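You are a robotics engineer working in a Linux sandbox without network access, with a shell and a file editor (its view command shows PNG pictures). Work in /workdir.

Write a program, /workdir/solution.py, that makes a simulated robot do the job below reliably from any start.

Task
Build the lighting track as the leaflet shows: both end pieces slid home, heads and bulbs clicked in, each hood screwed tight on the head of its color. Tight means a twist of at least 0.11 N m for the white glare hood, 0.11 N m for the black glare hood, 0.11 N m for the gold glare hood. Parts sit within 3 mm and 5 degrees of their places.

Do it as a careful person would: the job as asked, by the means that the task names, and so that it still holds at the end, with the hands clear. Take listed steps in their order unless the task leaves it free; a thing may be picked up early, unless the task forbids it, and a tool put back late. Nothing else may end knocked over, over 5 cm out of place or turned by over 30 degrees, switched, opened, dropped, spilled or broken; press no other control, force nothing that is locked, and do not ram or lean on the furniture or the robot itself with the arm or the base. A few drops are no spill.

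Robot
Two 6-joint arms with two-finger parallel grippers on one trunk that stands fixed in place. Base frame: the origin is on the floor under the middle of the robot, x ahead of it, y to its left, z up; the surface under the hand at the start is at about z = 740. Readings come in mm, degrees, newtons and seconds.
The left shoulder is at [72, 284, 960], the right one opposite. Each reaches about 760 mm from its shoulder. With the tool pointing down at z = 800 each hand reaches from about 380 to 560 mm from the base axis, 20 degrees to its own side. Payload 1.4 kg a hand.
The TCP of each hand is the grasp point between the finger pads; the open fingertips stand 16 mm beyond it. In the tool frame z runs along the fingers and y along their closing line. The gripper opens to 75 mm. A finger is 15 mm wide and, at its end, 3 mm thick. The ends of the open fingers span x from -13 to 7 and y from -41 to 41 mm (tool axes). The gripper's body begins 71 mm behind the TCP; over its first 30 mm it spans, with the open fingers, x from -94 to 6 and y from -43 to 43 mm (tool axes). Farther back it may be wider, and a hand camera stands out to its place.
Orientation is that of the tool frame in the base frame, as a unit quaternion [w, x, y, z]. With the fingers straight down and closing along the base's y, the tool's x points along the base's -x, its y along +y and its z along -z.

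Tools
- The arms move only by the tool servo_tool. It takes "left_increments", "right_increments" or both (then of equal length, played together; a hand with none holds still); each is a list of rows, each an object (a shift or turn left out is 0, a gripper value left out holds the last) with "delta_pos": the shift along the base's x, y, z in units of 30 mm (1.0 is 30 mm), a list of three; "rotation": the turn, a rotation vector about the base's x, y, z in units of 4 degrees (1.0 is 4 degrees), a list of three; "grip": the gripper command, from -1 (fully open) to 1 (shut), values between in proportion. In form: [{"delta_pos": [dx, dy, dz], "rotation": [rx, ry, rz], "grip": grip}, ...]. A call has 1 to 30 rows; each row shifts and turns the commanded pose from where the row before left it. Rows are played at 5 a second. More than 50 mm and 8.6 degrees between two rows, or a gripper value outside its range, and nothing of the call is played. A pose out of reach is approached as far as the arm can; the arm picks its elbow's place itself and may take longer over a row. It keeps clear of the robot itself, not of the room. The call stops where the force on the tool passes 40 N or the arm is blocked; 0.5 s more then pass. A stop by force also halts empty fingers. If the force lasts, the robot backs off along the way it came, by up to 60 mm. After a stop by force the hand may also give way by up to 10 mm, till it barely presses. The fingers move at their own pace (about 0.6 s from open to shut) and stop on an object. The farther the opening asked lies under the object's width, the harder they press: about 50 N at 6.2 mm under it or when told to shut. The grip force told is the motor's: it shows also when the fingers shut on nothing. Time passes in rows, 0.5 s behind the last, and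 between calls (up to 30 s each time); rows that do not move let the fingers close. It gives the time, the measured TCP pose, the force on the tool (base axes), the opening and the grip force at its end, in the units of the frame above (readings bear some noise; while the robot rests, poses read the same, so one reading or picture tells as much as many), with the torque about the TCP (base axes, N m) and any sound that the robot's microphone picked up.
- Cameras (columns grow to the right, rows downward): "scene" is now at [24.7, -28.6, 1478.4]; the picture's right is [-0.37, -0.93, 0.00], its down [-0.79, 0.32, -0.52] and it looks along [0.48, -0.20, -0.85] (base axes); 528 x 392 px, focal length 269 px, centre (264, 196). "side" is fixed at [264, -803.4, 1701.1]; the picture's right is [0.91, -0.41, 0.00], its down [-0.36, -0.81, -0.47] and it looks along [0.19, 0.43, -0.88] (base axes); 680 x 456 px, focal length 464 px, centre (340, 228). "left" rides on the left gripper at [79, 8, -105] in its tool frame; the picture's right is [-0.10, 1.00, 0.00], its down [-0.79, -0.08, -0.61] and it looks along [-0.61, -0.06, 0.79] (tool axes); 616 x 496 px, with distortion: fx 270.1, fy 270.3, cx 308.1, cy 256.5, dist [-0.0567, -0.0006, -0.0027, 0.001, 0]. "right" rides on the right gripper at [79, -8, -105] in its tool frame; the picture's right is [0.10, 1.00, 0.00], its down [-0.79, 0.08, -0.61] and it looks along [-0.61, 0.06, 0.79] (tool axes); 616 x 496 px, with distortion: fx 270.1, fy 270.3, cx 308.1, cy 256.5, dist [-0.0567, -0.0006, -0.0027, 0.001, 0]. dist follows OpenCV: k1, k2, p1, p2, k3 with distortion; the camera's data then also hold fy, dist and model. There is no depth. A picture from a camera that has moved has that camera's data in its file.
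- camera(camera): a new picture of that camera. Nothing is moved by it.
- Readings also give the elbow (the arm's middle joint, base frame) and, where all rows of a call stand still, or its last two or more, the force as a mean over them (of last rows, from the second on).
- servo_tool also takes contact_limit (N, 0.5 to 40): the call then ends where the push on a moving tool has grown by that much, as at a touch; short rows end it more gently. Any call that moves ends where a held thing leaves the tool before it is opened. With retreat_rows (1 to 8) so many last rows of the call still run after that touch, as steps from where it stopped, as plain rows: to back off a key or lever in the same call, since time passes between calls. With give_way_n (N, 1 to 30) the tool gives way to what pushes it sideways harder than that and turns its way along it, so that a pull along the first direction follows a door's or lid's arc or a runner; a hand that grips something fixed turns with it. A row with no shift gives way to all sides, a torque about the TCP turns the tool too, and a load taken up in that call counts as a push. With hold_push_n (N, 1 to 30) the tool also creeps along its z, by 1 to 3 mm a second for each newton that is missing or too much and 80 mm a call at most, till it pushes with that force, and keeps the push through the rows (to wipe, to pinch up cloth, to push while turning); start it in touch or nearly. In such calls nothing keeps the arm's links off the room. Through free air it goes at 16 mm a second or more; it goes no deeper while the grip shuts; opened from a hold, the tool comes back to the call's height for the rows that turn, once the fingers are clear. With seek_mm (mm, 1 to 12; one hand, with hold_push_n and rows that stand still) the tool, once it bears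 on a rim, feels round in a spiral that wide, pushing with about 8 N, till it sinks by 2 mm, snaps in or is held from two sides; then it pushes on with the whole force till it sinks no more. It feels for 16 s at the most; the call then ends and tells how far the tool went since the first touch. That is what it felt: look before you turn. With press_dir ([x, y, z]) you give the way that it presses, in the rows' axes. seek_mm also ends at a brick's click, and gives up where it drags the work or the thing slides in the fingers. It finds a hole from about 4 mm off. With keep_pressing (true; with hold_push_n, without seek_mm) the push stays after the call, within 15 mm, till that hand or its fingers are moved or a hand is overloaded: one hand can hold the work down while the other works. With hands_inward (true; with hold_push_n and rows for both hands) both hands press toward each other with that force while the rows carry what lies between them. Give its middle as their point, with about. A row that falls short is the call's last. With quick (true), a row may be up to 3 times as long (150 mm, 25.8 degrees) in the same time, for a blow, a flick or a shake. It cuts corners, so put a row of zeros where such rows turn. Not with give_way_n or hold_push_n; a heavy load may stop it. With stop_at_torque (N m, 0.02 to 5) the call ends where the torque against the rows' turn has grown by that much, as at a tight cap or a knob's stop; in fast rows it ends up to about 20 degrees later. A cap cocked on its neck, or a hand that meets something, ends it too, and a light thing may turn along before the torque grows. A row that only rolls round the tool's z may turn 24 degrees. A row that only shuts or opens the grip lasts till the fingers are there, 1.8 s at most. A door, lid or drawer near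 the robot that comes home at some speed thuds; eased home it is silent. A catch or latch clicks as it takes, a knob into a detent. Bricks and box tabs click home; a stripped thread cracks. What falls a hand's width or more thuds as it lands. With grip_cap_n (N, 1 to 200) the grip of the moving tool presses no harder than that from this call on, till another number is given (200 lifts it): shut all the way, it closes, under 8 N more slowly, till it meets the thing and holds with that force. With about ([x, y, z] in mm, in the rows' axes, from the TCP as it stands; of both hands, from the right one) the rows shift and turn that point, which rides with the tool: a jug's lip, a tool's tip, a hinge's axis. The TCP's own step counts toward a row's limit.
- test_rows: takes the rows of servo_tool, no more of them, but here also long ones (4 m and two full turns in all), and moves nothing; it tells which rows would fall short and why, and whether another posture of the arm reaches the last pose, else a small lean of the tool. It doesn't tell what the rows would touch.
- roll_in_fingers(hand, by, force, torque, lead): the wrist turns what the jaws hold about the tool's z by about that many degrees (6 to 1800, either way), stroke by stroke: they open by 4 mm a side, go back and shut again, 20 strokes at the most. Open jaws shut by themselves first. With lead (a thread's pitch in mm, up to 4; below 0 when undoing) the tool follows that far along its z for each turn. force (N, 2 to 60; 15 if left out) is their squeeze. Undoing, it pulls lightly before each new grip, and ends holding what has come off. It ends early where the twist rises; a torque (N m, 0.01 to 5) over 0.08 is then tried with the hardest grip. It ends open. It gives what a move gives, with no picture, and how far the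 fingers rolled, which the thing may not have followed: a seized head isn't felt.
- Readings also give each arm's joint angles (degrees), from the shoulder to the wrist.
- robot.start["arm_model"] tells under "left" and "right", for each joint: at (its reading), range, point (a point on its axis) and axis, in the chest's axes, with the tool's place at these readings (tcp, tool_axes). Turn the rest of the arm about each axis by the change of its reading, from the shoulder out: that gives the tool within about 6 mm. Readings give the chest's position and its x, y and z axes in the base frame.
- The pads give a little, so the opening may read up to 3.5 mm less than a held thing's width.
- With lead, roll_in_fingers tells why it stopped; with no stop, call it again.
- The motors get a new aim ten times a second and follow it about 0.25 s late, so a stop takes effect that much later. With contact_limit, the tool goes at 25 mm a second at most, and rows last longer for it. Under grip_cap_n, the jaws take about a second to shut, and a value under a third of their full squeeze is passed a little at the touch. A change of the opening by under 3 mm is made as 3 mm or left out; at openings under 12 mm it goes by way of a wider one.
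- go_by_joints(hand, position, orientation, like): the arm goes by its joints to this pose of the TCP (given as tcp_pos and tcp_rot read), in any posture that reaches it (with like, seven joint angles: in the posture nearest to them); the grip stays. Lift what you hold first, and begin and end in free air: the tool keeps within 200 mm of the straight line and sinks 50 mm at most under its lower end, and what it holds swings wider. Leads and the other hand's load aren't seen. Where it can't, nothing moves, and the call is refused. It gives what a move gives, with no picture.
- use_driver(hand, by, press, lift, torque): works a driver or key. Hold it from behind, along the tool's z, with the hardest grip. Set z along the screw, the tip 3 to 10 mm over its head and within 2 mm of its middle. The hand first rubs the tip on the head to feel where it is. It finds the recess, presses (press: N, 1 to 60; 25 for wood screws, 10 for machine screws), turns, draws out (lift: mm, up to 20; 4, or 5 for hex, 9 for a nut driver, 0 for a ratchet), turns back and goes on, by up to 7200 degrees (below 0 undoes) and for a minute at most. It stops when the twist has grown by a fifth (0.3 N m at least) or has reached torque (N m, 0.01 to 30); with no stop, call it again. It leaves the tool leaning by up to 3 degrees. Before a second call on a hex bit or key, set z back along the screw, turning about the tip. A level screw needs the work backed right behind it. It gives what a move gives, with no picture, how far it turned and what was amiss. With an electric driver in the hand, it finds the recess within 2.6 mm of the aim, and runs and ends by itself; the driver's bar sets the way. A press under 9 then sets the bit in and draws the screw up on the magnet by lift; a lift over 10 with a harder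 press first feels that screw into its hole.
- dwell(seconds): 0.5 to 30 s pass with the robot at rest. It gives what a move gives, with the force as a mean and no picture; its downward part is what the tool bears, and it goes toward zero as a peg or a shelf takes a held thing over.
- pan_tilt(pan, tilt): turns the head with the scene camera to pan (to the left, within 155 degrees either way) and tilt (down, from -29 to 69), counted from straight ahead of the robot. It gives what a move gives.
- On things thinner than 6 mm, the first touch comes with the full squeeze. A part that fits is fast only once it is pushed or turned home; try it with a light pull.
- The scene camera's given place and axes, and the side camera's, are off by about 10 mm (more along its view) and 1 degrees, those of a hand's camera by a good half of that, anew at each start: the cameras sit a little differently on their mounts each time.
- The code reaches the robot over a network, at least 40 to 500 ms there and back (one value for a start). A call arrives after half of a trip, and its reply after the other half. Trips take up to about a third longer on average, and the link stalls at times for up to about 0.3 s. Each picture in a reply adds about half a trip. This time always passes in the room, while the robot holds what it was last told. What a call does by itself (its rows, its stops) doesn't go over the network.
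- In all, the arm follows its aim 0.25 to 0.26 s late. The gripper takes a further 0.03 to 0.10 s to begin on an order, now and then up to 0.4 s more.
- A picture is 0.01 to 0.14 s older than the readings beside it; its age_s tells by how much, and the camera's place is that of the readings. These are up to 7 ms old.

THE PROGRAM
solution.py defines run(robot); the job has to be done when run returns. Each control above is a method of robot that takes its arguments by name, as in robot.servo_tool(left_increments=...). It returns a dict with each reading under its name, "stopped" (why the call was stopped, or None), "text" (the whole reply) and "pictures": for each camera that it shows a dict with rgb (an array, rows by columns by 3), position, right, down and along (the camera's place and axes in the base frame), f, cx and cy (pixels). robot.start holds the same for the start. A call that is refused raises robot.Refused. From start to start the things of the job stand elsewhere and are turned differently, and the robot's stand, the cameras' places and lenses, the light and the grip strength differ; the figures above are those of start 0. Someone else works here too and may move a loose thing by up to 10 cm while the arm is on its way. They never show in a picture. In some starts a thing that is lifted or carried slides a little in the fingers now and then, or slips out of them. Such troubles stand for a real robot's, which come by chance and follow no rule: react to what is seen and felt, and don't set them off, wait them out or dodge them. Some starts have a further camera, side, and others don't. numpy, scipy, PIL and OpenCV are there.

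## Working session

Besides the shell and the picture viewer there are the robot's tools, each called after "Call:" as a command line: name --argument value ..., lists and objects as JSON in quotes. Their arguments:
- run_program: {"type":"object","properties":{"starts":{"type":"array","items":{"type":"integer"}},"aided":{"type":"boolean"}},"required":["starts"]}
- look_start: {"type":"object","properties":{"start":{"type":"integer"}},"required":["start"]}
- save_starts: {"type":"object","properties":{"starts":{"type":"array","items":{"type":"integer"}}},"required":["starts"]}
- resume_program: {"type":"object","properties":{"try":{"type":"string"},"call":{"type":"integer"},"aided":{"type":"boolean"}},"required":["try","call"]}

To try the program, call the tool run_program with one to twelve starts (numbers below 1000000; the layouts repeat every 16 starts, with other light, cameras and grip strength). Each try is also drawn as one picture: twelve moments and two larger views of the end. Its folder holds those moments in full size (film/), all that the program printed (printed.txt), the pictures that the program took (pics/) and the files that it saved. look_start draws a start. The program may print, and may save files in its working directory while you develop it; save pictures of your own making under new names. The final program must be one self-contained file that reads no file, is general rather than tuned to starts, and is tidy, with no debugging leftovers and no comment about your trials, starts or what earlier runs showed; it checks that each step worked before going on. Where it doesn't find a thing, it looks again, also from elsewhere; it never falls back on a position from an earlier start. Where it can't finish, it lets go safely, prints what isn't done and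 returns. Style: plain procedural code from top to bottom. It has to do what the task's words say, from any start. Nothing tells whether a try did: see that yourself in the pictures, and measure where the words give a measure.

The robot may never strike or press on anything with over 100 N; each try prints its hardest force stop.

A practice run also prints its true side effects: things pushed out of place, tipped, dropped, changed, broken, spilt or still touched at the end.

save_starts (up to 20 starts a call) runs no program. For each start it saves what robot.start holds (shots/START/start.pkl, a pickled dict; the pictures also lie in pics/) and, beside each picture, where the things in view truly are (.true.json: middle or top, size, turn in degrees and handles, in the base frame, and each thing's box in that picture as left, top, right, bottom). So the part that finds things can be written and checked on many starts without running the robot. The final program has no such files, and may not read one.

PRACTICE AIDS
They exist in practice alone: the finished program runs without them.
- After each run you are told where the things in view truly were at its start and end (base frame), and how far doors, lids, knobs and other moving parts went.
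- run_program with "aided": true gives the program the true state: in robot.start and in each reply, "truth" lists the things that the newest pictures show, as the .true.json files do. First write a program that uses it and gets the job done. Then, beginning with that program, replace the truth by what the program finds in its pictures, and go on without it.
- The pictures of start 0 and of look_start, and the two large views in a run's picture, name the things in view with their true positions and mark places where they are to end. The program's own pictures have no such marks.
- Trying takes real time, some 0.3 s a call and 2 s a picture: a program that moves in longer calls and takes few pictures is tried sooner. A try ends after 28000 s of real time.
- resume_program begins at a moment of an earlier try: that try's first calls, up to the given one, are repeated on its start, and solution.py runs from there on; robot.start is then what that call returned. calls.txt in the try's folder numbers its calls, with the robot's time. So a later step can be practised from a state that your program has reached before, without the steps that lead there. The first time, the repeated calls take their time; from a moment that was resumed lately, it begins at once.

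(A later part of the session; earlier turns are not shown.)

```bash
cd /workdir && cat src/s06*.py src/s07*.py
```

```text
# ---------------------------------------------------------------- survey

SCENE = {}


def add_things():
    names = [('track', 'track', 'white'), ('leaflet', 'leaflet', 'white'), ('head block', 'head block', 'wood'),
             ('bulb block', 'bulb block', 'wood'), ('power feed', 'feed', 'white'), ('end cap', 'cap', 'white')]
    for i, colour in enumerate(COLOURS):
        names += [(f'{colour} head', 'head', colour), (f'bulb {i + 1}', 'bulb', 'white'), (f'{colour} hood', 'hood', colour)]
    for name, kind, colour in names:
        THINGS[name] = dict(name=name, kind=kind, colour=colour, model=make_model(kind, colour), T=None, fitted=False, shunned=0.0, turned=0.0)
    track = THINGS['track']
    THINGS['power feed'].update(base=track, seat=shift(0, TRACK_HALF + 20.2, 25) @ rz(-90))
    THINGS['end cap'].update(base=track, seat=shift(0, -TRACK_HALF - 3.1, 25) @ rz(-90))
    for i, colour in enumerate(COLOURS):
        head = THINGS[f'{colour} head']
        head.update(base=track, seat=shift(0, (1 - i) * SLOT_PITCH, TRACK_TOP + 34) @ rz(90))
        THINGS[f'bulb {i + 1}'].update(base=head, seat=shift(0, 0, 39))
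        THINGS[f'{colour} hood'].update(base=head, seat=shift(0, 0, 60.3))


def find_table(view):
    """The outline of the table top, from the head camera's picture."""
    x, y = np.meshgrid(np.arange(150, 1200, 10.0), np.arange(-1200, 1200, 10.0))
    spots = np.dstack([x, y, 0 * x + TABLE])
    top = (sample(view['tones']['table'], project(view, spots)[0]) > 0) & in_sight(view, spots)
    _, labels, stats, _ = cv2.connectedComponentsWithStats(cv2.erode(top.astype(np.uint8), np.ones((3, 3), np.uint8)))
    top = labels == 1 + stats[1:, cv2.CC_STAT_AREA].argmax()
    SCENE['table'] = ConvexHull(np.c_[x[top], y[top]]).equations


def table_margin(points):
    """How far inside the table's outline points lie."""
    return -(points[..., :2] @ SCENE['table'][:, :2].T + SCENE['table'][:, 2]).max(-1) + 10


def over_table(view, z, margin):
    """The pixels that look at the level z at least the margin inside the table's outline."""
    h, w = view['clear'].shape
    pixels = np.dstack(np.meshgrid(np.arange(1.5, w, 4), np.arange(1.5, h, 4)))
    inside = table_margin(on_level(view, pixels, z)) > margin
    return cv2.resize(inside.astype(np.uint8), (w, h), interpolation=cv2.INTER_NEAREST) > 0


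def find_leaflet(views):
    """Finds the leaflet, which stands behind the track, by its pale outline against the table."""
    leaflet = THINGS['leaflet']
    rough = leaflet['T'] is None
    T = offset(place(THINGS['track']['T']) + [330, 0, 133]) @ rz(-90) @ rx(64) if rough else leaflet['T']
    edges = np.r_[np.stack(grid(np.linspace(-200, 200, 15), -148, 0, 0, -1, 0), -1),
                  np.stack(grid(-210, np.linspace(-138, 60, 9), 0, -1, 0, 0), -1),
                  np.stack(grid(210, np.linspace(-138, 60, 9), 0, 1, 0, 0), -1)]
    views = sorted(views, key=lambda view: -in_sight(view, apply(T, edges[:, :3])).sum() / length(place(view['T']) - place(T)))[:6]
    for step in (14, 7, 3) if rough else (7, 3):
        x, y, yaw = grid(*[np.arange(-10, 11) * step] * 2, np.arange(-8, 9) * step / 3)
        poses = offset(place(T)) @ shift(x, y, 0) @ rz(yaw) @ offset(-place(T)) @ T
        contrast = sum(side * sample(view['tones']['table'] * view['clear'], project(view, apply(poses, edges[:, :3] + side * step * edges[:, 3:]))[0]).sum(1)
                       for view in views for side in (1, -1))
        T = poses[contrast.argmax()]
    leaflet['T'] = T


def viewpoints(hand):
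    """Many joint poses at which the hand hangs well above the table, with the camera's poses."""
    count, s = 6000, SIDE[hand]
    swing = RANDOM.uniform(-75, 70, count)
    lean = RANDOM.uniform(0, 360, count)
    tools = (offset(shoulder(hand) * [1, 1, 0]) @ rz(s * swing) @ shift(RANDOM.uniform(230, 560, count), 0, RANDOM.uniform(880, 1010, count))
             @ rz(lean) @ ry(RANDOM.uniform(0, 45, count)) @ rz(RANDOM.uniform(-110, 110, count) - lean) @ DOWN)
    q = joints_for(hand, tools)
    q = q[(joint_margin(q) > 9) & (q[:, 2] > 42) & (place(tools)[:, 0] > 240)]
    q = q[arm_room(hand, q).min(1) >= FAR]
    return q, true_camera(hand, q, ARM[hand]['errors'])


def sight_quality(hand, cameras, points):
    """How well each camera pose shows each point, from 0 to 1."""
    blank = dict(SCENE['lens', hand], T=camera_mount(hand, ARM[hand]['errors']), tool=np.eye(4), width=OPEN)
    mask_gripper(blank)
    blank.update(T=np.eye(4), clear=cv2.erode(blank['clear'].astype(np.uint8), np.ones((41, 41), np.uint8)) > 0)
    local = apply(inverse(cameras), points)
    distance = length(local)
    steep = (place(cameras)[:, None, 2] - points[:, 2]) / distance
    return in_sight(blank, local) * np.clip((700 - distance) / 350, 0, 1) * np.clip((steep - 0.3) / 0.4, 0, 1)


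def journey_cost(hand, q):
    return abs(q - joints_of(hand)).max(-1) / 100 + 0.6 * ARM[hand]['parked']


def calibrate(hand):
    """Looks at the track from the poses that tell most about the arm's errors. Gives the views."""
    track = THINGS['track']
    q, cameras = viewpoints(hand)
    line = apply(track['T'], np.stack(grid(0, np.arange(-270, 271, 30), 20), -1))
    sight = sight_quality(hand, cameras, line).mean(1)
    good = np.argsort(sight)[::-1][:max(40, min(500, (sight > 0.55 * sight.max()).sum()))]
    q, sight, views = q[good], sight[good], []
    for _ in range(12):
        known = len(ARM[hand]['sightings'])
        if known >= 7:
            break
        news = np.linalg.slogdet(camera_spread(hand, q))[1] if known else 0
        pick = np.argmax(0.5 * news + (4 if known else 12) * sight - 0.7 * journey_cost(hand, q))
        goal, q, sight = q[pick], np.delete(q, pick, 0), np.delete(sight, pick)
        try:
            travel(hand, goal)
        except Setback:
            continue
        view = look(hand)
        if known < 3:
            fit_fingers(view)
            solve_arm(hand)
            pose_view(view)
        sight_track(view)
        views.append(view)
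    if len(ARM[hand]['sightings']) < 3:
        raise Setback(f'the {hand} camera does not find the track')
    for view in views:
        pose_view(view)
    return views


def table_cells():
    cells = np.stack(grid(np.arange(190, 850, 30.0), np.arange(-1000, 1000, 30.0), TABLE + 20), -1)
    reach = np.minimum(*(length((cells - shoulder(hand))[:, :2]) for hand in HANDS))
    return cells[(table_margin(cells) > -30) & (reach < 780)]


def coverage(view, cells):
    return sight_quality(view['camera'], view['T'][None], cells)[0]


def look_further(cells, weights, seen):
    """Takes the view that best shows the weighted cells that are not yet well seen. Gives it in a list."""
    options = []
    for hand in HANDS:
        if not ARM[hand]['load']:
            q, cameras = viewpoints(hand)
            gain = np.maximum(sight_quality(hand, cameras[:800], cells) - seen, 0) @ weights
            worth = gain / (2 + journey_cost(hand, q[:800]))
            options.append((worth.max(), hand, q[worth.argmax()]))
    _, hand, goal = max(options, key=lambda option: option[0])
    try:
        if width_of(hand) < OPEN - 3:
            set_grip(hand, OPEN)
        travel(hand, goal)
    except Setback:
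        return []
    return [look(hand)]


def begin(robot):
    ROBOT.update(robot=robot, reading=robot.start)
    add_things()
    for hand in HANDS:
        ARM[hand].update(lag=np.zeros(6), load=None, hold=None, parked=False, heard='')
        lens = make_view(command('camera', camera=hand)['pictures'][hand], hand)
        SCENE['lens', hand] = {key: lens[key] for key in ('f', 'centre', 'inside')}
    for hand in sorted(HANDS, key=lambda h: -SIDE[h] * place(tool_of(h))[1]):
        park(hand)
    for pan in (0, 25, -25):
        view = look_from_head(pan)
        if find_track(view):
            find_table(view)
            find_leaflet([view])
            return view
    raise Setback('the track is not to be seen')


# ---------------------------------------------------------------- finding the loose things

RESTS = {   # the ways a thing may lie, the usual one first
    'head block': [rx(0)], 'bulb block': [rx(0)],
    'feed': [rx(0), rx(180), rx(90), rx(-90), ry(-90)],
    'cap': [rx(0), rx(180), rx(90), rx(-90), ry(90)],
    'head': [rx(74), rx(92) @ rz(90), rx(180), rx(58), rx(90), rx(108), rx(75) @ rz(90)],
    'bulb': [rx(0), rx(66.2), rx(180)],
    'hood': [rx(0), rx(90), rx(180)]}
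STEADY_RESTS = {'feed': 5, 'cap': 5, 'head': 2, 'bulb': 1, 'hood': 2}   # so many of them serve for setting a part down
ROUND = ('bulb', 'hood')


def alike_turns(kind, step=15):
    """The turns that leave a thing of this kind looking the same."""
    return rz(np.arange(0, 360, step if kind in ROUND else 180 if kind == 'head' else 360))


def resting(thing, turns):
    """The turned poses, set down on the table at the origin."""
    return shift(0, 0, TABLE - apply(turns, thing['model']['hull'])[..., 2].min(-1)) @ turns


def levelled(thing, T):
    """The pose set exactly on the table, if it is all but one of the thing's firm rests."""
    for rest in RESTS[thing['kind']][:2 if thing['kind'] == 'head' else None]:
        ups = rest[2, :3] @ alike_turns(thing['kind'], 1)[:, :3, :3]
        up = T[:3, :3] @ ups[angle_between(ups, T[2, :3]).argmin()]
        flat = nudged(T, np.r_[0, 0, 0, np.degrees(np.cross(up, UP))])
        drop = apply(flat, thing['model']['hull'])[:, 2].min() - TABLE
        if angle_between(up, UP) < 4 and abs(drop) < 4:
            return shift(0, 0, -drop) @ flat
    return T


def loose_evidence(view, others):
    """Evidence for things on the table; what lies beyond its edges tells nothing."""
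    if 'zone' not in view:
        top = cv2.erode(((view['tones']['table'] > 50) & view['clear'] & over_table(view, TABLE, -40)).astype(np.uint8), np.ones((5, 5)))
        view['zone'] = np.zeros_like(top)
        if top.any():
            cv2.fillConvexPoly(view['zone'], cv2.convexHull(cv2.findNonZero(top)), 1)
    maps = {tone: np.where(view['zone'], m, np.minimum(m, 0)) for tone, m in evidence(view, others).items()}
    maps['any'] = np.maximum.reduce([np.maximum(m, 0) for m in maps.values()])
    return maps


def blobs(views, maps, tone):
    """Places just over the table that show the tone from most sides, the plainest first."""
    x, y = np.meshgrid(np.arange(150, 950, 5.0), np.arange(-1000, 1000, 5.0))
    spots = np.dstack([x, y, 0 * x + TABLE + 18])
    votes, weights = 0, 0.05
    for view, view_maps in zip(views, maps):
        weight = in_sight(view, spots) * (300 / np.maximum(length(spots - place(view['T'])), 300)) ** 3
        votes = votes + weight * np.maximum(sample(view_maps[tone], project(view, spots)[0]), 0)
        weights = weights + weight
    votes = cv2.GaussianBlur(votes / weights * (table_margin(spots) > -15), (0, 0), 1.6)
    peaks = (votes > 0.25) & (votes == cv2.dilate(votes, np.ones((11, 11), np.uint8)))
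    return spots[peaks][np.argsort(-votes[peaks])]


def best_views(views, spot, radius, others, count):
    """The indices of the views that show the spot's surroundings best."""
    ball = spot + radius * np.stack(grid((-1, 0, 1), (-1, 0, 1), (-0.3, 0.4)), -1) * 0.7
    marks = []
    for view in views:
        eye = place(view['T'])
        free = in_sight(view, ball)
        for other in others:
            if free.any() and length(place(other['T']) - spot) < other['model']['radius'] + 150:
                free &= ~hidden(other['model'], apply(inverse(other['T']), eye), apply(inverse(other['T']), ball)) | (ball[:, 2] < spot[2])
        marks.append(free.mean() ** 3 * (eye[2] - spot[2]) / max(length(eye - spot), 220) ** 2)
    return [i for i in np.argsort(marks)[::-1][:count] if marks[i] > 0.12 * max(marks)]


def match_level(views, maps, shape, poses, cell, slide):
    """Slides the model along the table from each pose, by up to slide cells, against all views at once.

    Gives the poses found, best first, the area that each explains, and its share of the model's area.
    """
    tones = sorted({s['tone'] for s in [*shape['solids'], *shape['marks']]})
    inks = {t: tuple(float(t == name) for name in tones) for t in tones}
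    middle, half = place(poses).mean(0), int(shape['radius'] / cell + 30 / cell + 2)
    span = np.arange(-half - slide, half + slide + 1) * cell
    spots = middle + np.dstack([*np.meshgrid(span, -span), np.zeros((len(span),) * 2)])
    size, spectra, areas = [fft.next_fast_len(len(span), True)] * 2, 0, 0
    for view, view_maps in zip(views, maps):
        eye, pixels = place(view['T']), project(view, spots)[0].astype(np.float32)
        from_above = dict(T=offset(eye) @ rx(180), f=(eye - middle)[2] / cell, centre=half + (eye - middle)[:2] * [1, -1] / cell)
        field = np.array([cv2.remap(view_maps[t], pixels, None, cv2.INTER_LINEAR) for t in tones])
        stencils = np.zeros((len(poses), len(tones), 2 * half + 1, 2 * half + 1), np.float32)
        for stencil, T in zip(stencils, poses):
            canvas = np.zeros((4 * half + 2, 4 * half + 2, len(tones)), np.float32)
            paint(canvas, from_above, shape, T, inks, 0, 2)
            stencil[:] = np.atleast_3d(cv2.resize(canvas, stencil.shape[1:], interpolation=cv2.INTER_AREA)).transpose(2, 0, 1)
        spectra = spectra + (fft.rfft2(field, size) * fft.rfft2(stencils, size).conj()).sum(1)
        areas = areas + stencils.sum((1, 2, 3))
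    tables = fft.irfft2(spectra, size)[:, :2 * slide + 1, :2 * slide + 1].reshape(len(poses), -1)
    v, u = np.divmod(tables.argmax(1), 2 * slide + 1)
    scores = tables.max(1)
    order = np.argsort(-scores)
    found = shift((u - slide) * cell, (slide - v) * cell, 0) @ poses
    return found[order], scores[order] * cell ** 2 / len(views), (scores / np.maximum(areas, 1))[order]


def guesses(views, maps, thing, spot):
    """Rough poses of the thing near the spot, as pairs of a score and a pose."""
    shape, found = thing['model'], []
    for k, rest in enumerate(RESTS[thing['kind']]):
        upright = thing['kind'] in ROUND and abs(rest[2, 2]) > 0.99
        turns = rz(np.arange(0, 180 if 'block' in thing['kind'] else 360, 360 if upright else 15.0)) @ rest
        poses, scores, shares = match_level(views[:3], maps[:3], shape, offset(spot * [1, 1, 0]) @ resting(thing, turns),
                                            shape['radius'] / 12, 11)
        apart = angle_between(poses[:, :3, 0], poses[0, :3, 0]) > 60
        found += [(scores[i] * (0.9 if k else 1), poses[i]) for i in {0, apart.argmax()} if shares[i] > 0.3]
    found.sort(key=lambda guess: -guess[0])
    return [guess for guess in found[:4] if guess[0] > 0.8 * found[0][0]]


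def judge(views, maps, thing, T, others):
    """Fits the thing to the views from the pose T on, and tells how well it then suits them."""
    fit = fit_jointly(views, thing['model'], T, spring(8, 8, 8, 8, 8, 8), others)
    total, telling, _ = np.sum([agreement(view, m, thing['model'], L) * (length(place(view['T']) - place(T)) / view['f']) ** 2
                                for view, m, L in zip(views, maps, fit['local'])], 0)
    lowest = apply(fit['T'], thing['model']['hull'])[:, 2].min() - TABLE
    fit.update(purity=total / max(telling, 1), score=max(total, 0) / len(views) * fit['support'] ** 2)
    fit['good'] = fit['support'] > 0.42 and fit['purity'] > 0.5 and -6 < lowest < 45 and fit['count'] > 25
    return fit


def refine(views, maps, thing, T, others):
    """The best fit from a rough pose; the thing may lean on something or stand on it."""
    shape = thing['model']
    fits = [judge(views, maps, thing, T, others)]
    if fits[0]['support'] < 0.7:
        for size in (1, 0.6, 0.3):
            steps = RANDOM.normal(0, size, (24, 6)) * [0, 0, 7, 8, 8, 8] * ([1, 1, 0, 0, 0, 1] if 'block' in thing['kind'] else 1)
            poses = nudged(T, np.vstack([np.zeros(6), steps]))
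            poses[:, 2, 3] += np.maximum(TABLE - 1 - apply(poses, shape['hull'])[..., 2].min(-1), 0)
            T = match_level(views, maps, shape, poses, min(shape['radius'] / 20, 4), 6)[0][0]
        fits.append(judge(views, maps, thing, T, others))
    return max(fits, key=lambda fit: (fit['good'], fit['score']))


def find_things(views):
    """Looks in the views for all loose things that have no pose, the largest first."""
    for tone in ('wood', 'gold', 'black', 'white'):
        trials = {}
        while True:
            wanted = {t['kind']: t for t in THINGS.values() if t['T'] is None and t['colour'] == tone and t['kind'] in RESTS}
            if not wanted:
                break
            others = known_things()
            maps = [loose_evidence(view, others) for view in views]
            queue = []
            for spot in blobs(views, maps, tone)[:14]:
                for kind, thing in wanted.items():
                    chosen = best_views(views, spot, min(thing['model']['radius'], 100), others, 4)
                    sight = [views[i] for i in chosen], [maps[i] for i in chosen], thing
                    if chosen and (kind, *spot) not in trials:
                        trials[(kind, *spot)] = dict(guesses=guesses(*sight, spot))
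                    if chosen and trials[(kind, *spot)]['guesses']:
                        queue.append((trials[(kind, *spot)], sight))
            best = None
            for trial, sight in sorted(queue, key=lambda entry: -entry[0]['guesses'][0][0]):
                if best and trial['guesses'][0][0] < 0.8 * best[2]:
                    break
                if 'fit' not in trial:
                    trial['fit'] = max((refine(*sight, T, others) for _, T in trial['guesses']), key=lambda fit: (fit['good'], fit['score']))
                if trial['fit']['good'] and (not best or trial['fit']['score'] > best[0]['score']):
                    best = trial['fit'], sight[2], trial['guesses'][0][0]
            if not best:
                break
            best[1].update(T=levelled(best[1], best[0]['T']), shunned=0.0)
            trials = {key: trial for key, trial in trials.items() if length(np.array(key[1:]) - place(best[0]['T'])) > 100}


def missing_things():
    return [t for t in THINGS.values() if t['T'] is None and t['kind'] in RESTS]


def search(views):
    """Looks further around, with the given views to begin with, until every loose thing is found."""
    views, cells = list(views), table_cells()
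    weights = 0.3 + sum(4 * np.exp(-0.5 * (length(cells - t['last']) / 100) ** 2) for t in missing_things() if 'last' in t) + 0 * cells[:, 0]
    for attempt in range(8):
        if views:
            find_things(views)
        if not missing_things():
            return
        if attempt % 3 == 1:
            for hand in HANDS:
                park(hand)
            overview = look_from_head()
            for tone in {t['colour'] for t in missing_things()}:
                for spot in blobs([overview], [loose_evidence(overview, known_things())], tone)[:8]:
                    weights = weights + 6 * np.exp(-0.5 * (length(cells - spot) / 40) ** 2)
        for _ in range(2):
            seen = np.max([0 * weights] + [coverage(view, cells) for view in views[-8:] if attempt > 3] + [coverage(view, cells) for view in views if attempt <= 3], 0)
            views += look_further(cells, weights, seen)
```

```bash
cd /workdir && cat src/s08*.py src/s09*.py
```

```text
# ---------------------------------------------------------------- planning
# A grasp is a tool pose in a thing's frame. A stance is a tool pose in the work frame.

PAD = 9.5        # the middle of the fingers' contact lies this far beyond the TCP
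HOVER = 55.0     # the tool comes in from this far off
REGRASP = 5.0    # the cost of setting a part down on its way
ENTRY = {'feed': (-22, 0, 1), 'cap': (22, 0, 1), 'head': (0, 0, 20), 'bulb': (0, 0, 42), 'hood': (0, 0, 35)}
RIM = {'feed': 14.0, 'cap': 14.0, 'head': 10.5, 'bulb': 15.0, 'hood': 26.7}   # so far from home a part begins to enter


def opening_for(width):
    return min(OPEN, width + 17)


def grasp_sites(kind):
    """Where a part can be pinched: a frame that closes along its y, the width, a cost, and whether it can be fitted so."""
    if kind == 'head':
        return ([(shift(0, 0, 20) @ rz(a), 58, 0, True) for a in range(0, 180, 30)]
                + [(shift(0, 0, z) @ rz(a), 58, 1, False) for a in range(15, 180, 15) for z in (13, 30)]
                + [(shift(0, y, -24) @ rz(90), 62, 1.5, False) for y in (-8, 0, 8)]
                + [(shift(x, 0, -24), 32, 2, False) for x in (-15, 0, 15)]
                + [(shift(0, 0, -5) @ rz(a), 14, 4, False) for a in range(0, 180, 30)])
    if kind == 'bulb':
        return [(shift(0, 0, 18.5), 50, 0, True)]
    if kind == 'hood':
        return [(shift(0, 0, 6), 58, 0, True), (shift(0, 0, 16), 58, 1, False)]
    middle = -9 if kind == 'feed' else 9
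    sites = [(shift(middle, 0, 0) @ rz(a), 36, 0, True) for a in (0, 180)]
    sites += [(shift(middle, 0, z) @ rz(a + skew), 36, 2 + abs(skew) / 6, False) for a in (0, 180) for z in (0, 6) for skew in (-24, -12, 0, 12, 24)]
    if kind == 'feed':
        return sites + [(shift(-8, 0, 9) @ rz(a), 56, 6, False) for a in (90, 270)]
    return sites + [(rz(a + skew), 38, 2 + abs(skew) / 6, False) for a in (90, 270) for skew in (-12, 0, 12)]


def grasps(thing):
    """The ways to hold a part, and the turns that leave the part alike."""
    shape, kind = thing['model'], thing['kind']
    if 'grasps' not in shape:
        rows, itself = [], [dict(model=shape, T=np.eye(4))]
        for site, width, cost, final in grasp_sites(kind):
            tools = site @ ry(np.arange(-175, 181, 10 if kind == 'head' else 5)) @ DOWN @ shift(0, 0, -PAD)
            closed = hand_points('left', width + (1 if kind == 'head' else 14))
            rows += [(T, width, cost, final) for T in tools[room(tools, closed, itself, -1e3) > 0]]
        shape['grasps'] = dict(zip(('poses', 'widths', 'costs', 'final'), map(np.array, zip(*rows))))
        shape['grasps']['alike'] = alike_turns(kind)
    return shape['grasps']


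def hover(tools):
    return offset(HOVER * unit(UP - tools[..., :3, 2])) @ tools


def stance_costs(hand, tools, width, obstacles, way=(), need=1.5):
    """How awkward each stance is, with the hover over it and the given shifts from it; inf where it can't be taken."""
    lean = angle_between(tools[:, :3, 2], np.negative(UP))
    costs = np.where(lean < 71 - 2 * need, (lean / 45) ** 2, np.inf)
    stages = [lambda T: T, hover] + [lambda T, step=step: offset(step) @ T for step in way]
    margin, spare = np.full(len(tools), 14.0), np.full(len(tools), 10.0)
    for stage in stages:
        i = np.nonzero((margin > 3) & (costs < np.inf))[0]
        margin[i] = np.minimum(margin[i], joint_margin(joints_for(hand, stage(tools[i]))))
    for stage in stages + [lambda T: (T + hover(T)) / 2]:
        i = np.nonzero((margin > 3) & (spare > need) & (costs < np.inf))[0]
        spare[i] = np.minimum(spare[i], room(stage(tools[i]), hand_points(hand, opening_for(width)), obstacles))
    return np.where((margin > 3) & (spare > need), costs + ((14 - margin) / 6) ** 2 + ((10 - spare) / 5) ** 2, np.inf)


def grasp_costs(hand, thing, poses, obstacles, among=True, way=()):
    """Stance costs for the part at each pose, by pose, turn that leaves it alike, and grasp."""
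    table = grasps(thing)
    costs = np.full((len(poses), len(table['alike']), len(table['poses'])), np.inf)
    for width in set(table['widths']):
        some = (table['widths'] == width) & among
        tools = poses[:, None, None] @ table['alike'][:, None] @ table['poses'][some]
        costs[:, :, some] = stance_costs(hand, tools.reshape(-1, 4, 4), width, obstacles, way).reshape(tools.shape[:3])
    return costs


def home_of(thing):
    """The pose in which the part belongs."""
    return thing['base']['T'] @ thing['seat']


def way_in(thing):
    """Shifts from the part's home: to where it enters, and to over that."""
    entry = home_of(thing)[:3, :3] @ ENTRY[thing['kind']]
    return [entry, entry + [0, 0, 40 if thing['kind'] in ('feed', 'cap') else 18]]


def nearest_home(thing):
    """Of the poses in which the part belongs, the one that is turned most like the part."""
    homes = home_of(thing) @ alike_turns(thing['kind'], 1)
    return homes[length(between(homes, thing['T'])[:, 3:]).argmin()]


def entered(thing):
    """Whether the part is already on the last, guided stretch of its way home."""
    miss, back = between(nearest_home(thing), thing['T']), unit(way_in(thing)[0])
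    short, slack = miss[:3] @ back, 3 if thing['turned'] else 1
    return -4 * slack < short < RIM[thing['kind']] - 2 and length(miss[:3] - short * back) < 3.5 * slack and length(miss[3:]) < 7 * slack


def home_costs(hand, thing, obstacles):
    """The cost of fitting the part with each grasp, by turn that leaves it alike and grasp."""
    table, home = grasps(thing), home_of(thing)
    costs = grasp_costs(hand, thing, home[None], obstacles, table['final'], way_in(thing))[0]
    if thing['kind'] in ('feed', 'cap'):
        costs[:, room(home @ table['poses'], hand_points(hand, 31), [THINGS['track']]) < 1.5] = np.inf
    return with_strokes(costs) if thing['kind'] == 'hood' else costs


def with_strokes(costs):
    """The costs of stances round a hood, allowing for the room that the hand needs to turn it."""
    onward = np.array([np.roll(costs, k, 0) for k in range(9)])
    return onward[:4].max(0) + 0.4 * np.cumsum(onward == np.inf, 0).astype(bool).sum(0)


def free_places(thing, rests):
    """Poses on open stretches of the table in which the part could be set down."""
    cells = table_cells()
    cells = cells[(table_margin(cells) > 70) & (cells[:, 0] > 235)]
    spare = np.min([gap(t['model'], apply(inverse(t['T']), cells)) - 35 * (t['kind'] in ('track', 'leaflet'))
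                    for t in known_things(thing)], 0)
    reach = np.sort([length((cells - shoulder(hand))[:, :2]) for hand in HANDS], 0)
    worth = np.minimum(spare, 110) - 0.3 * abs(reach[0] - 370) - 0.1 * np.minimum(reach[1], 600)
    spots = []
    for i in np.argsort(-worth):
        if spare[i] > thing['model']['radius'] + 15 and reach[0, i] < 560 and all(length(cells[i] - s) > 85 for s in spots):
            spots.append(cells[i])
    turns = np.concatenate([rz(np.arange(0, 360, 360 if thing['kind'] in ROUND and abs(rest[2, 2]) > 0.99 else 30)) @ rest for rest in rests])
    return (offset(np.array(spots[:18]).reshape(-1, 3) * [1, 1, 0])[:, None] @ resting(thing, turns)).reshape(-1, 4, 4)


def plan(thing, ignored=(), aside=False):
    """The first leg of the part's way home, or with aside to any free place: hand, grasp, pose to set it down in.

    The last is None where the leg ends at the part's home. Gives None if there is no way.
    """
    table = grasps(thing)
    obstacles = {hand: obstacles_for(hand, thing, *ignored) for hand in HANDS}
    taking = np.array([grasp_costs(h, thing, thing['T'][None], obstacles[h])[0] for h in HANDS]) + table['costs'] + thing['shunned']
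    fitting = np.array([home_costs(h, thing, obstacles[h]).min(0) for h in HANDS]) + (np.inf if aside else 0)
    if taking.min() == np.inf or (fitting.min() == np.inf and not aside):
        return None
    to_go, setting = fitting, None
    for rests, enough in ((1, REGRASP + 2), (STEADY_RESTS[thing['kind']], 1e3)):
        if (taking.min(1) + to_go).min() < enough:
            break
        places = free_places(thing, RESTS[thing['kind']][:rests])
        if not len(places):
            break
        first = np.minimum(taking.min(1), 1e6)
        among = (first <= np.sort(first.ravel())[:12].max()) & (first < 1e6) | (table['final'] | (rests > 1)) & (not aside)
        there = np.array([grasp_costs(h, thing, places, obstacles[h], some).min(1) for h, some in zip(HANDS, among)]) + table['costs']
        for _ in range(4):
            onward = np.zeros(len(places)) if aside else (there + to_go[:, None]).min((0, 2))
            setting = there + onward[:, None] + REGRASP
            to_go = np.minimum(fitting, setting.min(1))
    total = taking + to_go[:, None]
    if total.min() == np.inf:
        return None
    h, k, g = np.unravel_index(total.argmin(), total.shape)
    rest = None if fitting[h, g] <= to_go[h, g] else places[setting[h, :, g].argmin()]
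    return dict(hand=HANDS[h], grasp=table['alike'][k] @ table['poses'][g], width=table['widths'][g], rest=rest, index=(h, k, g), cost=total.min())


def in_the_way(thing):
    """A loose part that lies where this one has to go in."""
    track = np.array([offset(step * f) @ home_of(thing) for step in way_in(thing) for f in (0, 0.5, 1)])
    return next((t for t in loose_parts(thing) if room(track, skin(thing['model']), [t], 0).min() < 5), None)


def loose_parts(*left_out):
    return [t for t in known_things(*left_out) if t['kind'] in ENTRY and not t['fitted']]


def next_leg(thing):
    """The part to move next, so that this one gets home, and its leg."""
    blocker = in_the_way(thing)
    leg = None if blocker else plan(thing)
    if leg:
        return thing, leg
    near = sorted(loose_parts(thing), key=lambda t: min(length(place(t['T']) - place(T)) for T in (thing['T'], home_of(thing))))[:4]
    suspects = [blocker] if blocker else [t for t in near if plan(thing, [t])] or near
    for suspect in suspects + sorted(loose_parts(suspects[0]), key=lambda t: length(place(t['T']) - place(suspects[0]['T'])))[:2]:
        leg = plan(suspect, aside=True)
        if leg:
            return suspect, leg
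    raise Setback(f'no way to take the {thing["name"]} to its place')


# ---------------------------------------------------------------- handling

def lose(thing):
    thing.update(last=place(thing['T']), T=None, fitted=False)


def close_fit(view, thing, T, stiffness, others, reach=14):
    """Fits one thing to a close view, from about the pose T."""
    maps = loose_evidence(view, others)
    starts = [T, match(view, maps, thing['model'], T[None], reach, detail=70)[0][0]]
    fit = max((fit_edges(view, thing['model'], start, T, stiffness, others, (7, 5, 4, 3, 2)) for start in starts), key=lambda f: f['support'])
    total, telling, _ = agreement(view, maps, thing['model'], fit['T'])
    fit['purity'] = total / max(telling, 50)
    return fit


def inspect(hand, thing):
    """Looks at a lying part from close by and corrects its pose."""
    view = look(hand)
    flat = np.allclose(levelled(thing, shift(0, 0, 1) @ thing['T']), thing['T'], atol=0.2)
    fit = close_fit(view, thing, thing['T'], spring(4, 4, 1.5, 0.7, 0.7, 5) if flat else spring(4, 4, 2, 3, 3, 4), known_things(thing))
    if fit['support'] < 0.4 or fit['purity'] < 0.4 and not entered(thing):
        lose(thing)
        raise Setback(f'the {thing["name"]} is not where it was')
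    return fit['T']


def measure_hold(hand, view):
    """Measures how the part sits between the fingers, where it may have slid or pivoted. Gives the fit's support."""
    arm = ARM[hand]
    thing, tool = arm['load'], view['tool']
    axes = np.kron(np.eye(2), tool[:3, :3])
    stiffness = axes @ spring(3, 1, 3, 2, 5, 3) @ axes.T
    fingers = dict(model=gripper_model(view['width']), T=tool)
    bare, fits = {**view, 'clear': view['inside']}, []
    for x, z, angle in zip(*grid((0, -5, 5), (0, -4, 4, 9), (0, -8, 8, -16, 16, -25, 25))):
        T = tool @ shift(x, 0, PAD + z) @ ry(angle) @ shift(0, 0, -PAD) @ arm['hold']
        fit = fit_edges(bare, thing['model'], T, T, stiffness, [fingers], (8, 5, 3))
        change = between(tool @ arm['hold'], fit['T'])
        fits.append((fit['support'] - 0.003 * length(change[:3]) - 0.002 * length(change[3:]), fit['T']))
    starts = [T for _, T in sorted(fits, key=lambda fit: -fit[0])[:3]]
    fit = max((fit_edges(bare, thing['model'], T, T, stiffness, [fingers], (3, 2.5, 2, 2)) for T in starts), key=lambda fit: fit['support'])
    thing['T'], arm['hold'] = fit['T'], inverse(tool) @ fit['T']
    return fit['support']


def take_hold(thing, leg):
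    """Closes the fingers on a part, looking at it twice on the way."""
    hand = leg['hand']
    set_grip(hand, opening_for(leg['width']))
    travel(hand, joints_for(hand, hover(thing['T'] @ leg['grasp'])))
    thing['T'] = inspect(hand, thing)
    tool = thing['T'] @ leg['grasp']
    move_straight(hand, nudged(tool, 0.45 * between(tool, hover(tool))), 10)
    thing['T'] = inspect(hand, thing)
    tool = thing['T'] @ leg['grasp']
    move_straight(hand, tool, 8)
    settle(hand, tool, 1.5)
    hold = inverse(tool_of(hand)) @ thing['T']
    hold[1, 3] = inverse(leg['grasp'])[1, 3]
    set_grip(hand, 0)
    if not -7 < width_of(hand) - leg['width'] < 4:
        set_grip(hand, opening_for(leg['width']))
        back_off(hand)
        raise Setback(f'the fingers missed the {thing["name"]}')
    ARM[hand].update(load=thing, hold=hold, span=width_of(hand))


def back_off(hand):
    """Draws the hand straight away from the work, as far as the arm allows."""
    tool = tool_of(hand)
    for share in (1, 0.6, 0.3):
        for step in (place(hover(tool)) - place(tool), -HOVER * tool[:3, 2], [0, 0, HOVER]):
            T = offset(share * np.array(step)) @ tool
            if joint_margin(joints_for(hand, T)) > 1.5:
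                return move_straight(hand, T, 10)


def check_hold(hand):
    """Looks at the held part to see how it sits in the fingers. Gives the view."""
    view = look(hand)
    support = measure_hold(hand, view)
    note('hold', support)
    if support < 0.4:
        raise Setback(f'the {ARM[hand]["load"]["name"]} sits badly in the fingers')
    return view


def local_shift(view, origin):
    """How far off the track and what is fitted on it appear in a close view, as a pose to put before theirs."""
    fixed = [t for t in known_things() if t['fitted'] or t['kind'] == 'track']
    stiffness, step = spring(2.5, 2.5, 2, 0.3, 0.3, 0.3), np.zeros(6)
    for reach in (7, 5, 3, 2, 2):
        C = nudged(offset(origin), step) @ offset(-origin)
        H, b = stiffness, -stiffness @ step
        for t in fixed:
            edges = visible_edges(view, t['model'], C @ t['T'], known_things(t))
            near = length(edges['X'] - origin) < 150
            terms = edge_equations(view, {key: value[near] for key, value in edges.items()}, reach, origin)
            H, b = H + terms[0], b + terms[1]
        step = step + np.linalg.solve(H, b)
    return nudged(offset(origin), step) @ offset(-origin)


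def aim(hand, home):
    """Looks at the held part and its place together. Gives the tool's pose that puts the part home."""
    return local_shift(check_hold(hand), place(home)) @ home @ inverse(ARM[hand]['hold'])


def line_up(hand, thing):
    """Brings the held part before its place. Gives its home pose and the tool's pose that puts it there."""
    way, homes = way_in(thing), home_of(thing) @ grasps(thing)['alike']
    costs = stance_costs(hand, homes @ inverse(ARM[hand]['hold']), width_of(hand), obstacles_for(hand, thing), way, need=-1)
    costs = with_strokes(costs) if thing['kind'] == 'hood' else costs
    if costs.min() == np.inf:
        raise Setback(f'the {thing["name"]} cannot be fitted as it is held')
    home = homes[costs.argmin()]
    travel(hand, joints_for(hand, offset(way[1]) @ home @ inverse(ARM[hand]['hold'])))
    tool = aim(hand, home)
    for _ in range(4):
        move_straight(hand, offset(way[0]) @ tool, 8)
        settle(hand, offset(way[0]) @ tool)
        tool = aim(hand, home)
        miss = between(offset(way[0]) @ tool, tool_of(hand))
        if length(miss[:3]) < 2 and length(miss[3:]) < 1.5:
            break
    return home, tool


def let_go(hand):
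    """Opens the fingers and backs the hand off."""
    arm = ARM[hand]
    if arm['load']:
        arm['load']['T'] = tool_of(hand) @ arm['hold']
    arm.update(load=None, hold=None)
    set_grip(hand, opening_for(width_of(hand)))
    back_off(hand)


def put_down(hand, planned=None):
    """Sets the held part down in the planned pose or, failing that, on any free place."""
    thing = ARM[hand]['load']
    rests = free_places(thing, RESTS[thing['kind']][:STEADY_RESTS[thing['kind']]])
    rests = (np.concatenate([rests] if planned is None else [planned[None], rests])[:, None] @ grasps(thing)['alike']).reshape(-1, 4, 4)
    tools = rests @ inverse(ARM[hand]['hold'])
    costs = stance_costs(hand, tools, width_of(hand), obstacles_for(hand, thing), need=-1) + length(place(tools) - place(tool_of(hand))) / 300
    if planned is not None:
        costs += 10 * (length(place(rests) - place(planned)) > 1) + angle_between(rests[:, :3, 2], planned[:3, 2]) / 20
    if costs.min() == np.inf:
        raise Setback(f'there is no place for the {thing["name"]}')
    rest = rests[costs.argmin()]
    travel(hand, joints_for(hand, hover(rest @ inverse(ARM[hand]['hold']))))
    measure_hold(hand, look(hand))
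    tool = rest @ inverse(ARM[hand]['hold'])
    move_straight(hand, shift(0, 0, 6) @ tool, 12)
    move_straight(hand, tool, 3)
    let_go(hand)
    thing.update(T=levelled(thing, thing['T']), shunned=0.0)
    thing['T'] = levelled(thing, inspect(hand, thing))
```

```bash
cd /workdir && cat src/s10*.py src/s11*.py; cat dev/build.sh dev/devlog.py dev/full.py
```

```text
# ---------------------------------------------------------------- fitting
# Here tool is always the pose of the tool that puts the held part home.

NO_FORCE = np.zeros(3)
ON_BOARD = np.array([0, 0, -5.0])   # keeps an end piece down while it slides
TAPS = [(0, 0), (1.2, 0), (-1.2, 0), (0, 1.2), (0, -1.2), (1.5, 1.5), (-1.5, -1.5), (-1.5, 1.5), (1.5, -1.5)]
TIGHT = 0.27     # the twist (N m) that a hood is given: the 0.11 asked for, and a margin for the reading
THREAD = 1100.0  # a hood goes on by about this angle


def way_left(hand, tool):
    """Where the tool stands, counted from the given pose."""
    return between(tool, loaded_tool(hand))[:3]


def relax(hand):
    """Stops bearing on the work, so that the hand does not spring when it opens."""
    bear(hand, loaded_tool(hand), NO_FORCE)


def forward(thing):
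    """The direction in which an end piece slides home."""
    return -unit(way_in(thing)[0] * [1, 1, 0])


def sliding_stance(thing, tool, short, aside=0.0):
    """The tool's pose with an end piece on the board, so far short of home; its nose dips to clear the track's lip."""
    ahead = forward(thing)
    across = np.cross(UP, ahead)
    mouth = apply(THINGS['track']['T'], [0, -np.sign(ahead[1]) * TRACK_HALF, BOARD_TOP])
    return offset(aside * across - short * ahead - UP) @ turned_about(mouth, across * min(3, 0.3 * short)) @ tool


def slide(hand, thing, tool, forces, least, aside=0.0):
    """Pushes an end piece along the board with each of the forces. Gives how far short of home it is then."""
    ahead = forward(thing)
    for force in forces:
        short = max(-way_left(hand, tool) @ ahead - 6, least)
        bear(hand, sliding_stance(thing, tool, short, aside), ON_BOARD + force * ahead)
        note('slide', force, between(tool, loaded_tool(hand)))
    return -way_left(hand, tool) @ ahead


def enter_track(hand, thing, home, tool):
    """Sets an end piece on the board and slides its tongue into the track. Gives the tool's pose, aimed anew if need be."""
    for aside in (0, 1.5, -1.5):
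        bear(hand, sliding_stance(thing, tool, 21, aside), ON_BOARD)
        if slide(hand, thing, tool, (3, 4, 5, 7), 6, aside) < RIM[thing['kind']] - 3:
            return tool
        bear(hand, sliding_stance(thing, tool, 24), NO_FORCE)
        move_straight(hand, offset(way_in(thing)[0]) @ shift(0, 0, 2) @ tool, 5)
        tool = aim(hand, home)
    raise Setback(f'the {thing["name"]} does not enter the track')


def hang_at(hand, T):
    """Lowers the tool to T from just above, over and over, until it comes out right. Gives the pose then aimed at."""
    aimed = shift(0, 0, -1.5) @ T
    for attempt in range(6):
        bear(hand, shift(0, 0, 7) @ aimed, NO_FORCE)
        bear(hand, aimed, NO_FORCE)
        miss = between(T, tool_of(hand))
        note('hang', miss)
        if attempt == 5 or length(miss[:2]) < 0.5 + 0.1 * attempt and abs(miss[2]) < 1.2 and length(miss[3:]) < 1:
            return aimed
        aimed = nudged(aimed, -0.65 * np.clip(miss, -2.5, 2.5))


def enter_from_above(hand, thing, home, tool):
    """Sets the part down lightly at one spot after another until it sinks in. Gives the tool's pose, aimed anew if need be."""
    rim = RIM[thing['kind']]
    for spot in TAPS:
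        aimed = hang_at(hand, offset(home_of(thing)[:3, :2] @ spot + [0, 0, rim + 1.5]) @ tool)
        bear(hand, shift(0, 0, -3.5) @ aimed, NO_FORCE)
        bear(hand, shift(0, 0, -5) @ aimed, [0, 0, -5])
        note('tap', way_left(hand, tool))
        if way_left(hand, tool)[2] < rim - 3:
            return tool
        bear(hand, shift(0, 0, 8) @ aimed, NO_FORCE)
        tool = aim(hand, home)
    raise Setback(f'the {thing["name"]} does not go in')


def press_down(hand, tool, most):
    """Presses the held part down, harder as long as it resists, up to the most force. Tells whether it clicked."""
    trim, force, height = np.zeros(3), 3, way_left(hand, tool)[2]
    while force <= most and 'snap' not in ARM[hand]['heard']:
        bear(hand, offset(trim + [0, 0, max(height - 3, -1)]) @ tool, [0, 0, -force])
        note('press', force, between(tool, loaded_tool(hand)), ARM[hand]['heard'])
        miss = way_left(hand, tool)
        if length(miss[:2]) > 6 or miss[2] < -6:
            break
        force += 0 if height - miss[2] > 2 else 3
        trim, height = np.clip(trim - 0.5 * miss * [1, 1, 0], -6, 6), miss[2]
    return 'snap' in ARM[hand]['heard']


def holds_fast(hand):
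    """Tries the held part with a light pull."""
    relax(hand)
    start = tool_of(hand)
    bear(hand, shift(0, 0, 4) @ start, [0, 0, 3])
    return way_left(hand, start)[2] < 2.5


def stroke_range(hand, thing, stance):
    """The angles about a hood's axis between which the hand can turn it."""
    angles = np.arange(-150, 151, 5.0)
    tools = stance(angles)
    blocked = angles[(joint_margin(joints_for(hand, tools)) < 6) | (room(tools, hand_points(hand, OPEN), obstacles_for(hand, thing)) < 4)]
    low, high = max([*blocked[blocked < 0], -155]) + 5, min([*blocked[blocked > 0], 155]) - 5
    if high - low < 25:
        raise Setback(f'there is no room to turn the {thing["name"]}')
    low = max(low, min(-75, high - 150))
    return low, min(high, low + 150)


def screw(hand, thing, tool):
    """Turns a hood on stroke by stroke, in small steps toward the end. Tells whether it got tight."""
    arm = ARM[hand]
    axis = place(tool @ arm['hold'])
    sweep = length((place(arm_frames(hand, joints_of(hand))[3]) - axis)[:2])
    pace = np.clip(np.degrees(8 / sweep), 2, 7)

    def stance(angle):
        return shift(0, 0, 2.5) @ turned_about(axis, np.multiply.outer(angle, UP)) @ tool

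    def arc(start, end):
        return stance(np.linspace(start, end, int(abs(end - start) / pace) + 2))

    low, high = stroke_range(hand, thing, stance)
    thing['T'] = tool_of(hand) @ arm['hold']
    arm.update(load=None, hold=None)
    angle, twists, most = 0.0, [0.1, 0.1], thing['turned'] + THREAD + 400
    while thing['turned'] < most:
        if angle <= low:
            relax(hand)
            set_grip(hand, OPEN)
            play(hand, joints_for(hand, arc(angle, high)[1:]))
            settle(hand, stance(high), 1.5)
            set_grip(hand, 0)
            angle = high
        if not 52 < width_of(hand) < 62 or 'pop' in arm['heard']:
            raise Setback(f'the {thing["name"]} is not between the fingers')
        idle = np.median(twists[:25])
        step = 2.5 if max(twists[-2:]) > idle + 0.1 else 8 if thing['turned'] > THREAD - 120 else 40
        end = max(angle - step, low)
        twists.append(bear_along(hand, arc(angle, end), [0, 0, -4])[hand + '_ft_torque'][2])
        thing['turned'], angle = thing['turned'] + angle - end, end
        note('twist', thing['turned'], twists[-1], between(stance(angle), tool_of(hand)))
        if twists[-1] > idle + TIGHT:
            bear(hand, shift(0, 0, -2.5) @ stance(angle + 2.5), [0, 0, -10])
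            return True
    return False


def fit(hand, thing):
    """Takes the held part home, lets go and looks whether it sits as it should."""
    kind, resumed = thing['kind'], entered(thing)
    ARM[hand]['heard'] = ''
    if resumed:
        home = nearest_home(thing)
        tool = aim(hand, home)
    else:
        back_off(hand)
        check_hold(hand)
        home, tool = line_up(hand, thing)
        ARM[hand]['heard'], thing['turned'] = '', 0.0
        mark(thing, 'lined', hand=hand, home=home, tool=tool)
        tool = (enter_track if kind in ('feed', 'cap') else enter_from_above)(hand, thing, home, tool)
    if kind in ('feed', 'cap'):
        fast = slide(hand, thing, tool, (10, 14, 18, 22), 0) < 5
    elif kind == 'hood':
        press_down(hand, tool, 6)
        if way_left(hand, tool)[2] > 10:
            raise Setback(f'the {thing["name"]} does not come down to its thread')
        if not resumed and angle_between(tool[:3, 2], np.negative(UP)) > 22:
            return take_anew(hand, thing)
        fast = screw(hand, thing, tool)
    else:
        fast = press_down(hand, tool, 30) or holds_fast(hand)
        if not fast and not resumed:
            raise Setback(f'the {thing["name"]} does not click in')
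    relax(hand)
    let_go(hand)
    if not (sits_home(hand, thing) and fast):
        raise Setback(f'the {thing["name"]} is not fast in its place')
    thing.update(T=home_of(thing), fitted=True)


def take_anew(hand, thing):
    """Leaves a hood standing on its thread, so that it can be taken again with the hand more upright."""
    relax(hand)
    let_go(hand)
    thing.update(T=shift(0, 0, 4.5) @ home_of(thing), shunned=0.0)


def sits_home(hand, thing):
    """Looks at a part at its place and corrects its pose. Tells whether it is home."""
    view, home = look(hand), nearest_home(thing)
    seen, back = local_shift(view, place(home)), unit(way_in(thing)[0])
    starts = [seen @ offset(short * back) @ home for short in np.arange(0, RIM[thing['kind']], 3)]
    fits = [fit_edges(view, thing['model'], T, T, spring(3, 3, 3, 3, 3, 3), known_things(thing), (5, 4, 3, 2, 2)) for T in starts]
    best = max(fits, key=lambda fit: fit['support'] - 0.004 * length(between(starts[0], fit['T'])[:3]))
    miss = between(starts[0], best['T'])
    note('seat', best['support'], best['count'], miss)
    if best['support'] < 0.4:
        lose(thing)
        return False
    thing['T'] = inverse(seen) @ best['T']
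    return miss[:3] @ back < 1.8 and length(miss[:3]) < 3 and length(miss[3:]) < 4.5


# ---------------------------------------------------------------- the job

STEPS = (['power feed', 'end cap'] + [f'{colour} head' for colour in COLOURS]
         + ['bulb 1', 'bulb 2', 'bulb 3'] + [f'{colour} hood' for colour in COLOURS])


def survey(robot):
    """Calibrates both arms and finds every thing on the table."""
    begin(robot)
    views = [view for hand in HANDS for view in calibrate(hand)]
    find_leaflet(views)
    search(views)
    bulbs = [t for t in THINGS.values() if t['kind'] == 'bulb' and t['T'] is not None]
    for bulb, T in zip(bulbs, sorted((t['T'] for t in bulbs), key=lambda T: -T[1, 3])):
        bulb['T'] = T


def shun(thing, leg):
    """Makes grasps like the one that has just failed less welcome."""
    table = grasps(thing)
    alike = length(between(leg['grasp'], table['alike'][:, None] @ table['poses'])[..., 3:]) < 25
    thing['shunned'] = thing['shunned'] + 3 * alike * (np.array(HANDS) == leg['hand'])[:, None, None]


def free_hands():
    """Gets the hands empty and away from the work, after a step that went wrong."""
    for hand in HANDS:
        thing = ARM[hand]['load']
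        if thing:
            thing['T'] = tool_of(hand) @ ARM[hand]['hold']
        if thing and not (entered(thing) and (thing['turned'] or thing['kind'] in ('feed', 'cap'))):
            relax(hand)
            back_off(hand)
            measure_hold(hand, look(hand))
            put_down(hand)
        elif thing or arm_room(hand, joints_of(hand)[None])[0, 0] < 10:
            relax(hand)
            let_go(hand)


def advance(thing):
    """Does the next thing that brings the part nearer to being fitted."""
    free_hands()
    if thing['T'] is None:
        search([])
        if thing['T'] is None:
            raise Setback(f'the {thing["name"]} is not to be seen')
    part, leg = next_leg(thing)
    note('leg', part['name'], leg['hand'], leg['cost'], leg['rest'] is not None, angle_between((part['T'] @ leg['grasp'])[:3, 2], [0, 0, -1]))
    try:
        take_hold(part, leg)
        if leg['rest'] is None:
            fit(leg['hand'], part)
        else:
            back_off(leg['hand'])
            check_hold(leg['hand'])
            put_down(leg['hand'], leg['rest'])
    except Setback:
        shun(part, leg)
        raise


def install(thing):
    for _ in range(12):
        try:
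            advance(thing)
        except Setback as setback:
            print(f'Trying again: {setback}.')
        if thing['fitted']:
            return
    raise Setback(f'the {thing["name"]} could not be fitted')


def clear_hands():
    for step in [free_hands] + [lambda hand=hand: park(hand) for hand in HANDS]:
        try:
            step()
        except Setback as setback:
            print(f'While clearing the hands: {setback}.')


def run(robot):
    try:
        survey(robot)
        for name in STEPS:
            install(THINGS[name])
    except Setback as setback:
        print(f'Giving up: {setback}.')
    clear_hands()
    undone = [name for name in STEPS if not THINGS[name]['fitted']]
    print('Not done: ' + ', '.join(undone) + '.' if undone else 'The lighting track is built.')
#!/bin/bash
# build.sh [extra files]
cd /workdir; cat src/s[0-9]*.py > solution.py; for f in "$@"; do cat dev/$f >> solution.py; done; python -m py_compile solution.py && wc -l solution.py


# ---- development logging
import pickle, time, os
LOG = []; VIEWS = []; BASE_CALLS = [0]; NOTES = []
_command = command
def command(name, **arguments):
    reply = _command(name, **arguments)
    LOG.append((name, arguments, {k: v for k, v in reply.items() if k != 'pictures'}))
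    return reply
_look = look
def look(hand):
    v = _look(hand)
    v['call'] = BASE_CALLS[0] + len(LOG); v['poses'] = {n: (t['T'], t['fitted']) for n, t in THINGS.items()}
    v['load'] = ARM[hand]['load'] and ARM[hand]['load']['name']; v['hold'] = ARM[hand]['hold']; v['truth'] = ROBOT['reading'].get('truth')
    VIEWS.append(slim(v)); return v
def slim(view):
    v = {k: v for k, v in view.items() if k not in ('smooth', 'tones', 'zone', 'rgb', 'inside', 'clear')}
    v['png'] = cv2.imencode('.png', view['rgb'])[1]; return v
def fat(v):
    if 'rgb' not in v:
        v['rgb'] = cv2.imdecode(v['png'], 1); v['inside'] = SCENE['lens', v['camera']]['inside']; mask_gripper(v)
    return v
def state():
    things = {n: {k: v for k, v in t.items() if k not in ('model', 'base')} for n, t in THINGS.items()}
    arms = {h: {**a, 'load': a.get('load') and a['load']['name']} for h, a in ARM.items()}
    return dict(things=things, arms=arms, SCENE=SCENE, TC=TABLE_COLOUR, call=BASE_CALLS[0] + len(LOG))
def checkpoint(name, **extra):
    pickle.dump({**state(), 'extra': extra}, open(f'ck_{name}.pkl', 'wb')); note('ck', name, ROBOT['reading']['time'])
def restore(robot, path):
    S = pickle.load(open(path, 'rb')) if isinstance(path, str) else path
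    if robot: ROBOT.update(robot=robot, reading=robot.start)
    THINGS.clear(); add_things()
    for n, t in S['things'].items(): THINGS[n].update({k: v for k, v in t.items() if k != 'seat'})
    for h, a in S['arms'].items(): ARM[h].update({'heard': '', **a}); ARM[h]['load'] = a['load'] and THINGS[a['load']]
    SCENE.update(S['SCENE']); TABLE_COLOUR.update(S['TC']); BASE_CALLS[0] = S['call']
    return S.get('extra')
def save_log():
    pickle.dump(dict(log=LOG, views=VIEWS, state=state(), notes=NOTES), open('log.pkl', 'wb'))
def brief(reply, hand):
    t = reply['text']; lines = [l for l in t.split('\n') if not l.startswith(('left_', 'right_', 'chest', 'head pan', 'time', 'left joints', 'right joints'))]
    return f"w={reply[hand + '_width']} F={np.round(reply[hand + '_contact_force']).astype(int)} {reply['stopped'] or ''} " + ' '.join(lines)[:330]
np.set_printoptions(precision=1, suppress=True, linewidth=170)
def look_at(hand, point, direction, dist):
    n = 30000; d = unit(unit(direction) + RANDOM.normal(0, .25, (n, 3))); r = dist * RANDOM.uniform(.9, 1.8, n); eye = point + d * r[:, None]
    z = unit(-d + RANDOM.normal(0, .35, (n, 3))); x = unit(np.cross(z, RANDOM.normal(0, 1, (n, 3))))
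    cams = pose(np.stack([x, np.cross(z, x), z], -1), eye); tools = cams @ inverse(camera_mount(hand, ARM[hand]['errors']))
    q = joints_for(hand, tools); loc = apply(inverse(cams), point)
    ok = np.nonzero((joint_margin(q) > 4) & (abs(loc[:, 0] / loc[:, 2]) < .7) & (loc[:, 1] / loc[:, 2] > -.7) & (loc[:, 1] / loc[:, 2] < -.05) & (loc[:, 2] > 0))[0]
    ok = ok[arm_room(hand, q[ok])[:, 0] > 15]
    i = ok[np.argmin(angle_between(d[ok], direction) / 15 + r[ok] / dist * 2)]
    travel(hand, q[i]); return look(hand)
def note(*a):
    NOTES.append((BASE_CALLS[0] + len(LOG), *a))
    if VERBOSE[0]: print(' ', *[np.round(x, 1) if isinstance(x, (float, np.ndarray)) else x for x in a])
VERBOSE = [False]
def mark(thing, what, **extra):
    checkpoint(thing['name'].replace(' ', '') + '_' + what, **extra)

_print = print
def print(*a, **k):
    if a and isinstance(a[0], str) and a[0].startswith(('Trying', 'Giving', 'While')):
        note('setback', a[0]); _print(f'[{BASE_CALLS[0] + len(LOG)}]', a[0].replace('Trying again: ', ''))
    else: _print(*a, **k)
_run = run
def run(robot):
    t0 = time.time()
    try:
        _run(robot)
    finally:
        save_log(); print(f'real {time.time() - t0:.0f} s, cpu {time.process_time():.0f} s, {len(VIEWS)} views')
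_survey = survey
def survey(robot):
    _survey(robot); command('dwell', seconds=0.5); checkpoint('survey')
_install = install
def install(thing):
    _install(thing); checkpoint(thing['name'].replace(' ', '') + '_done')
```

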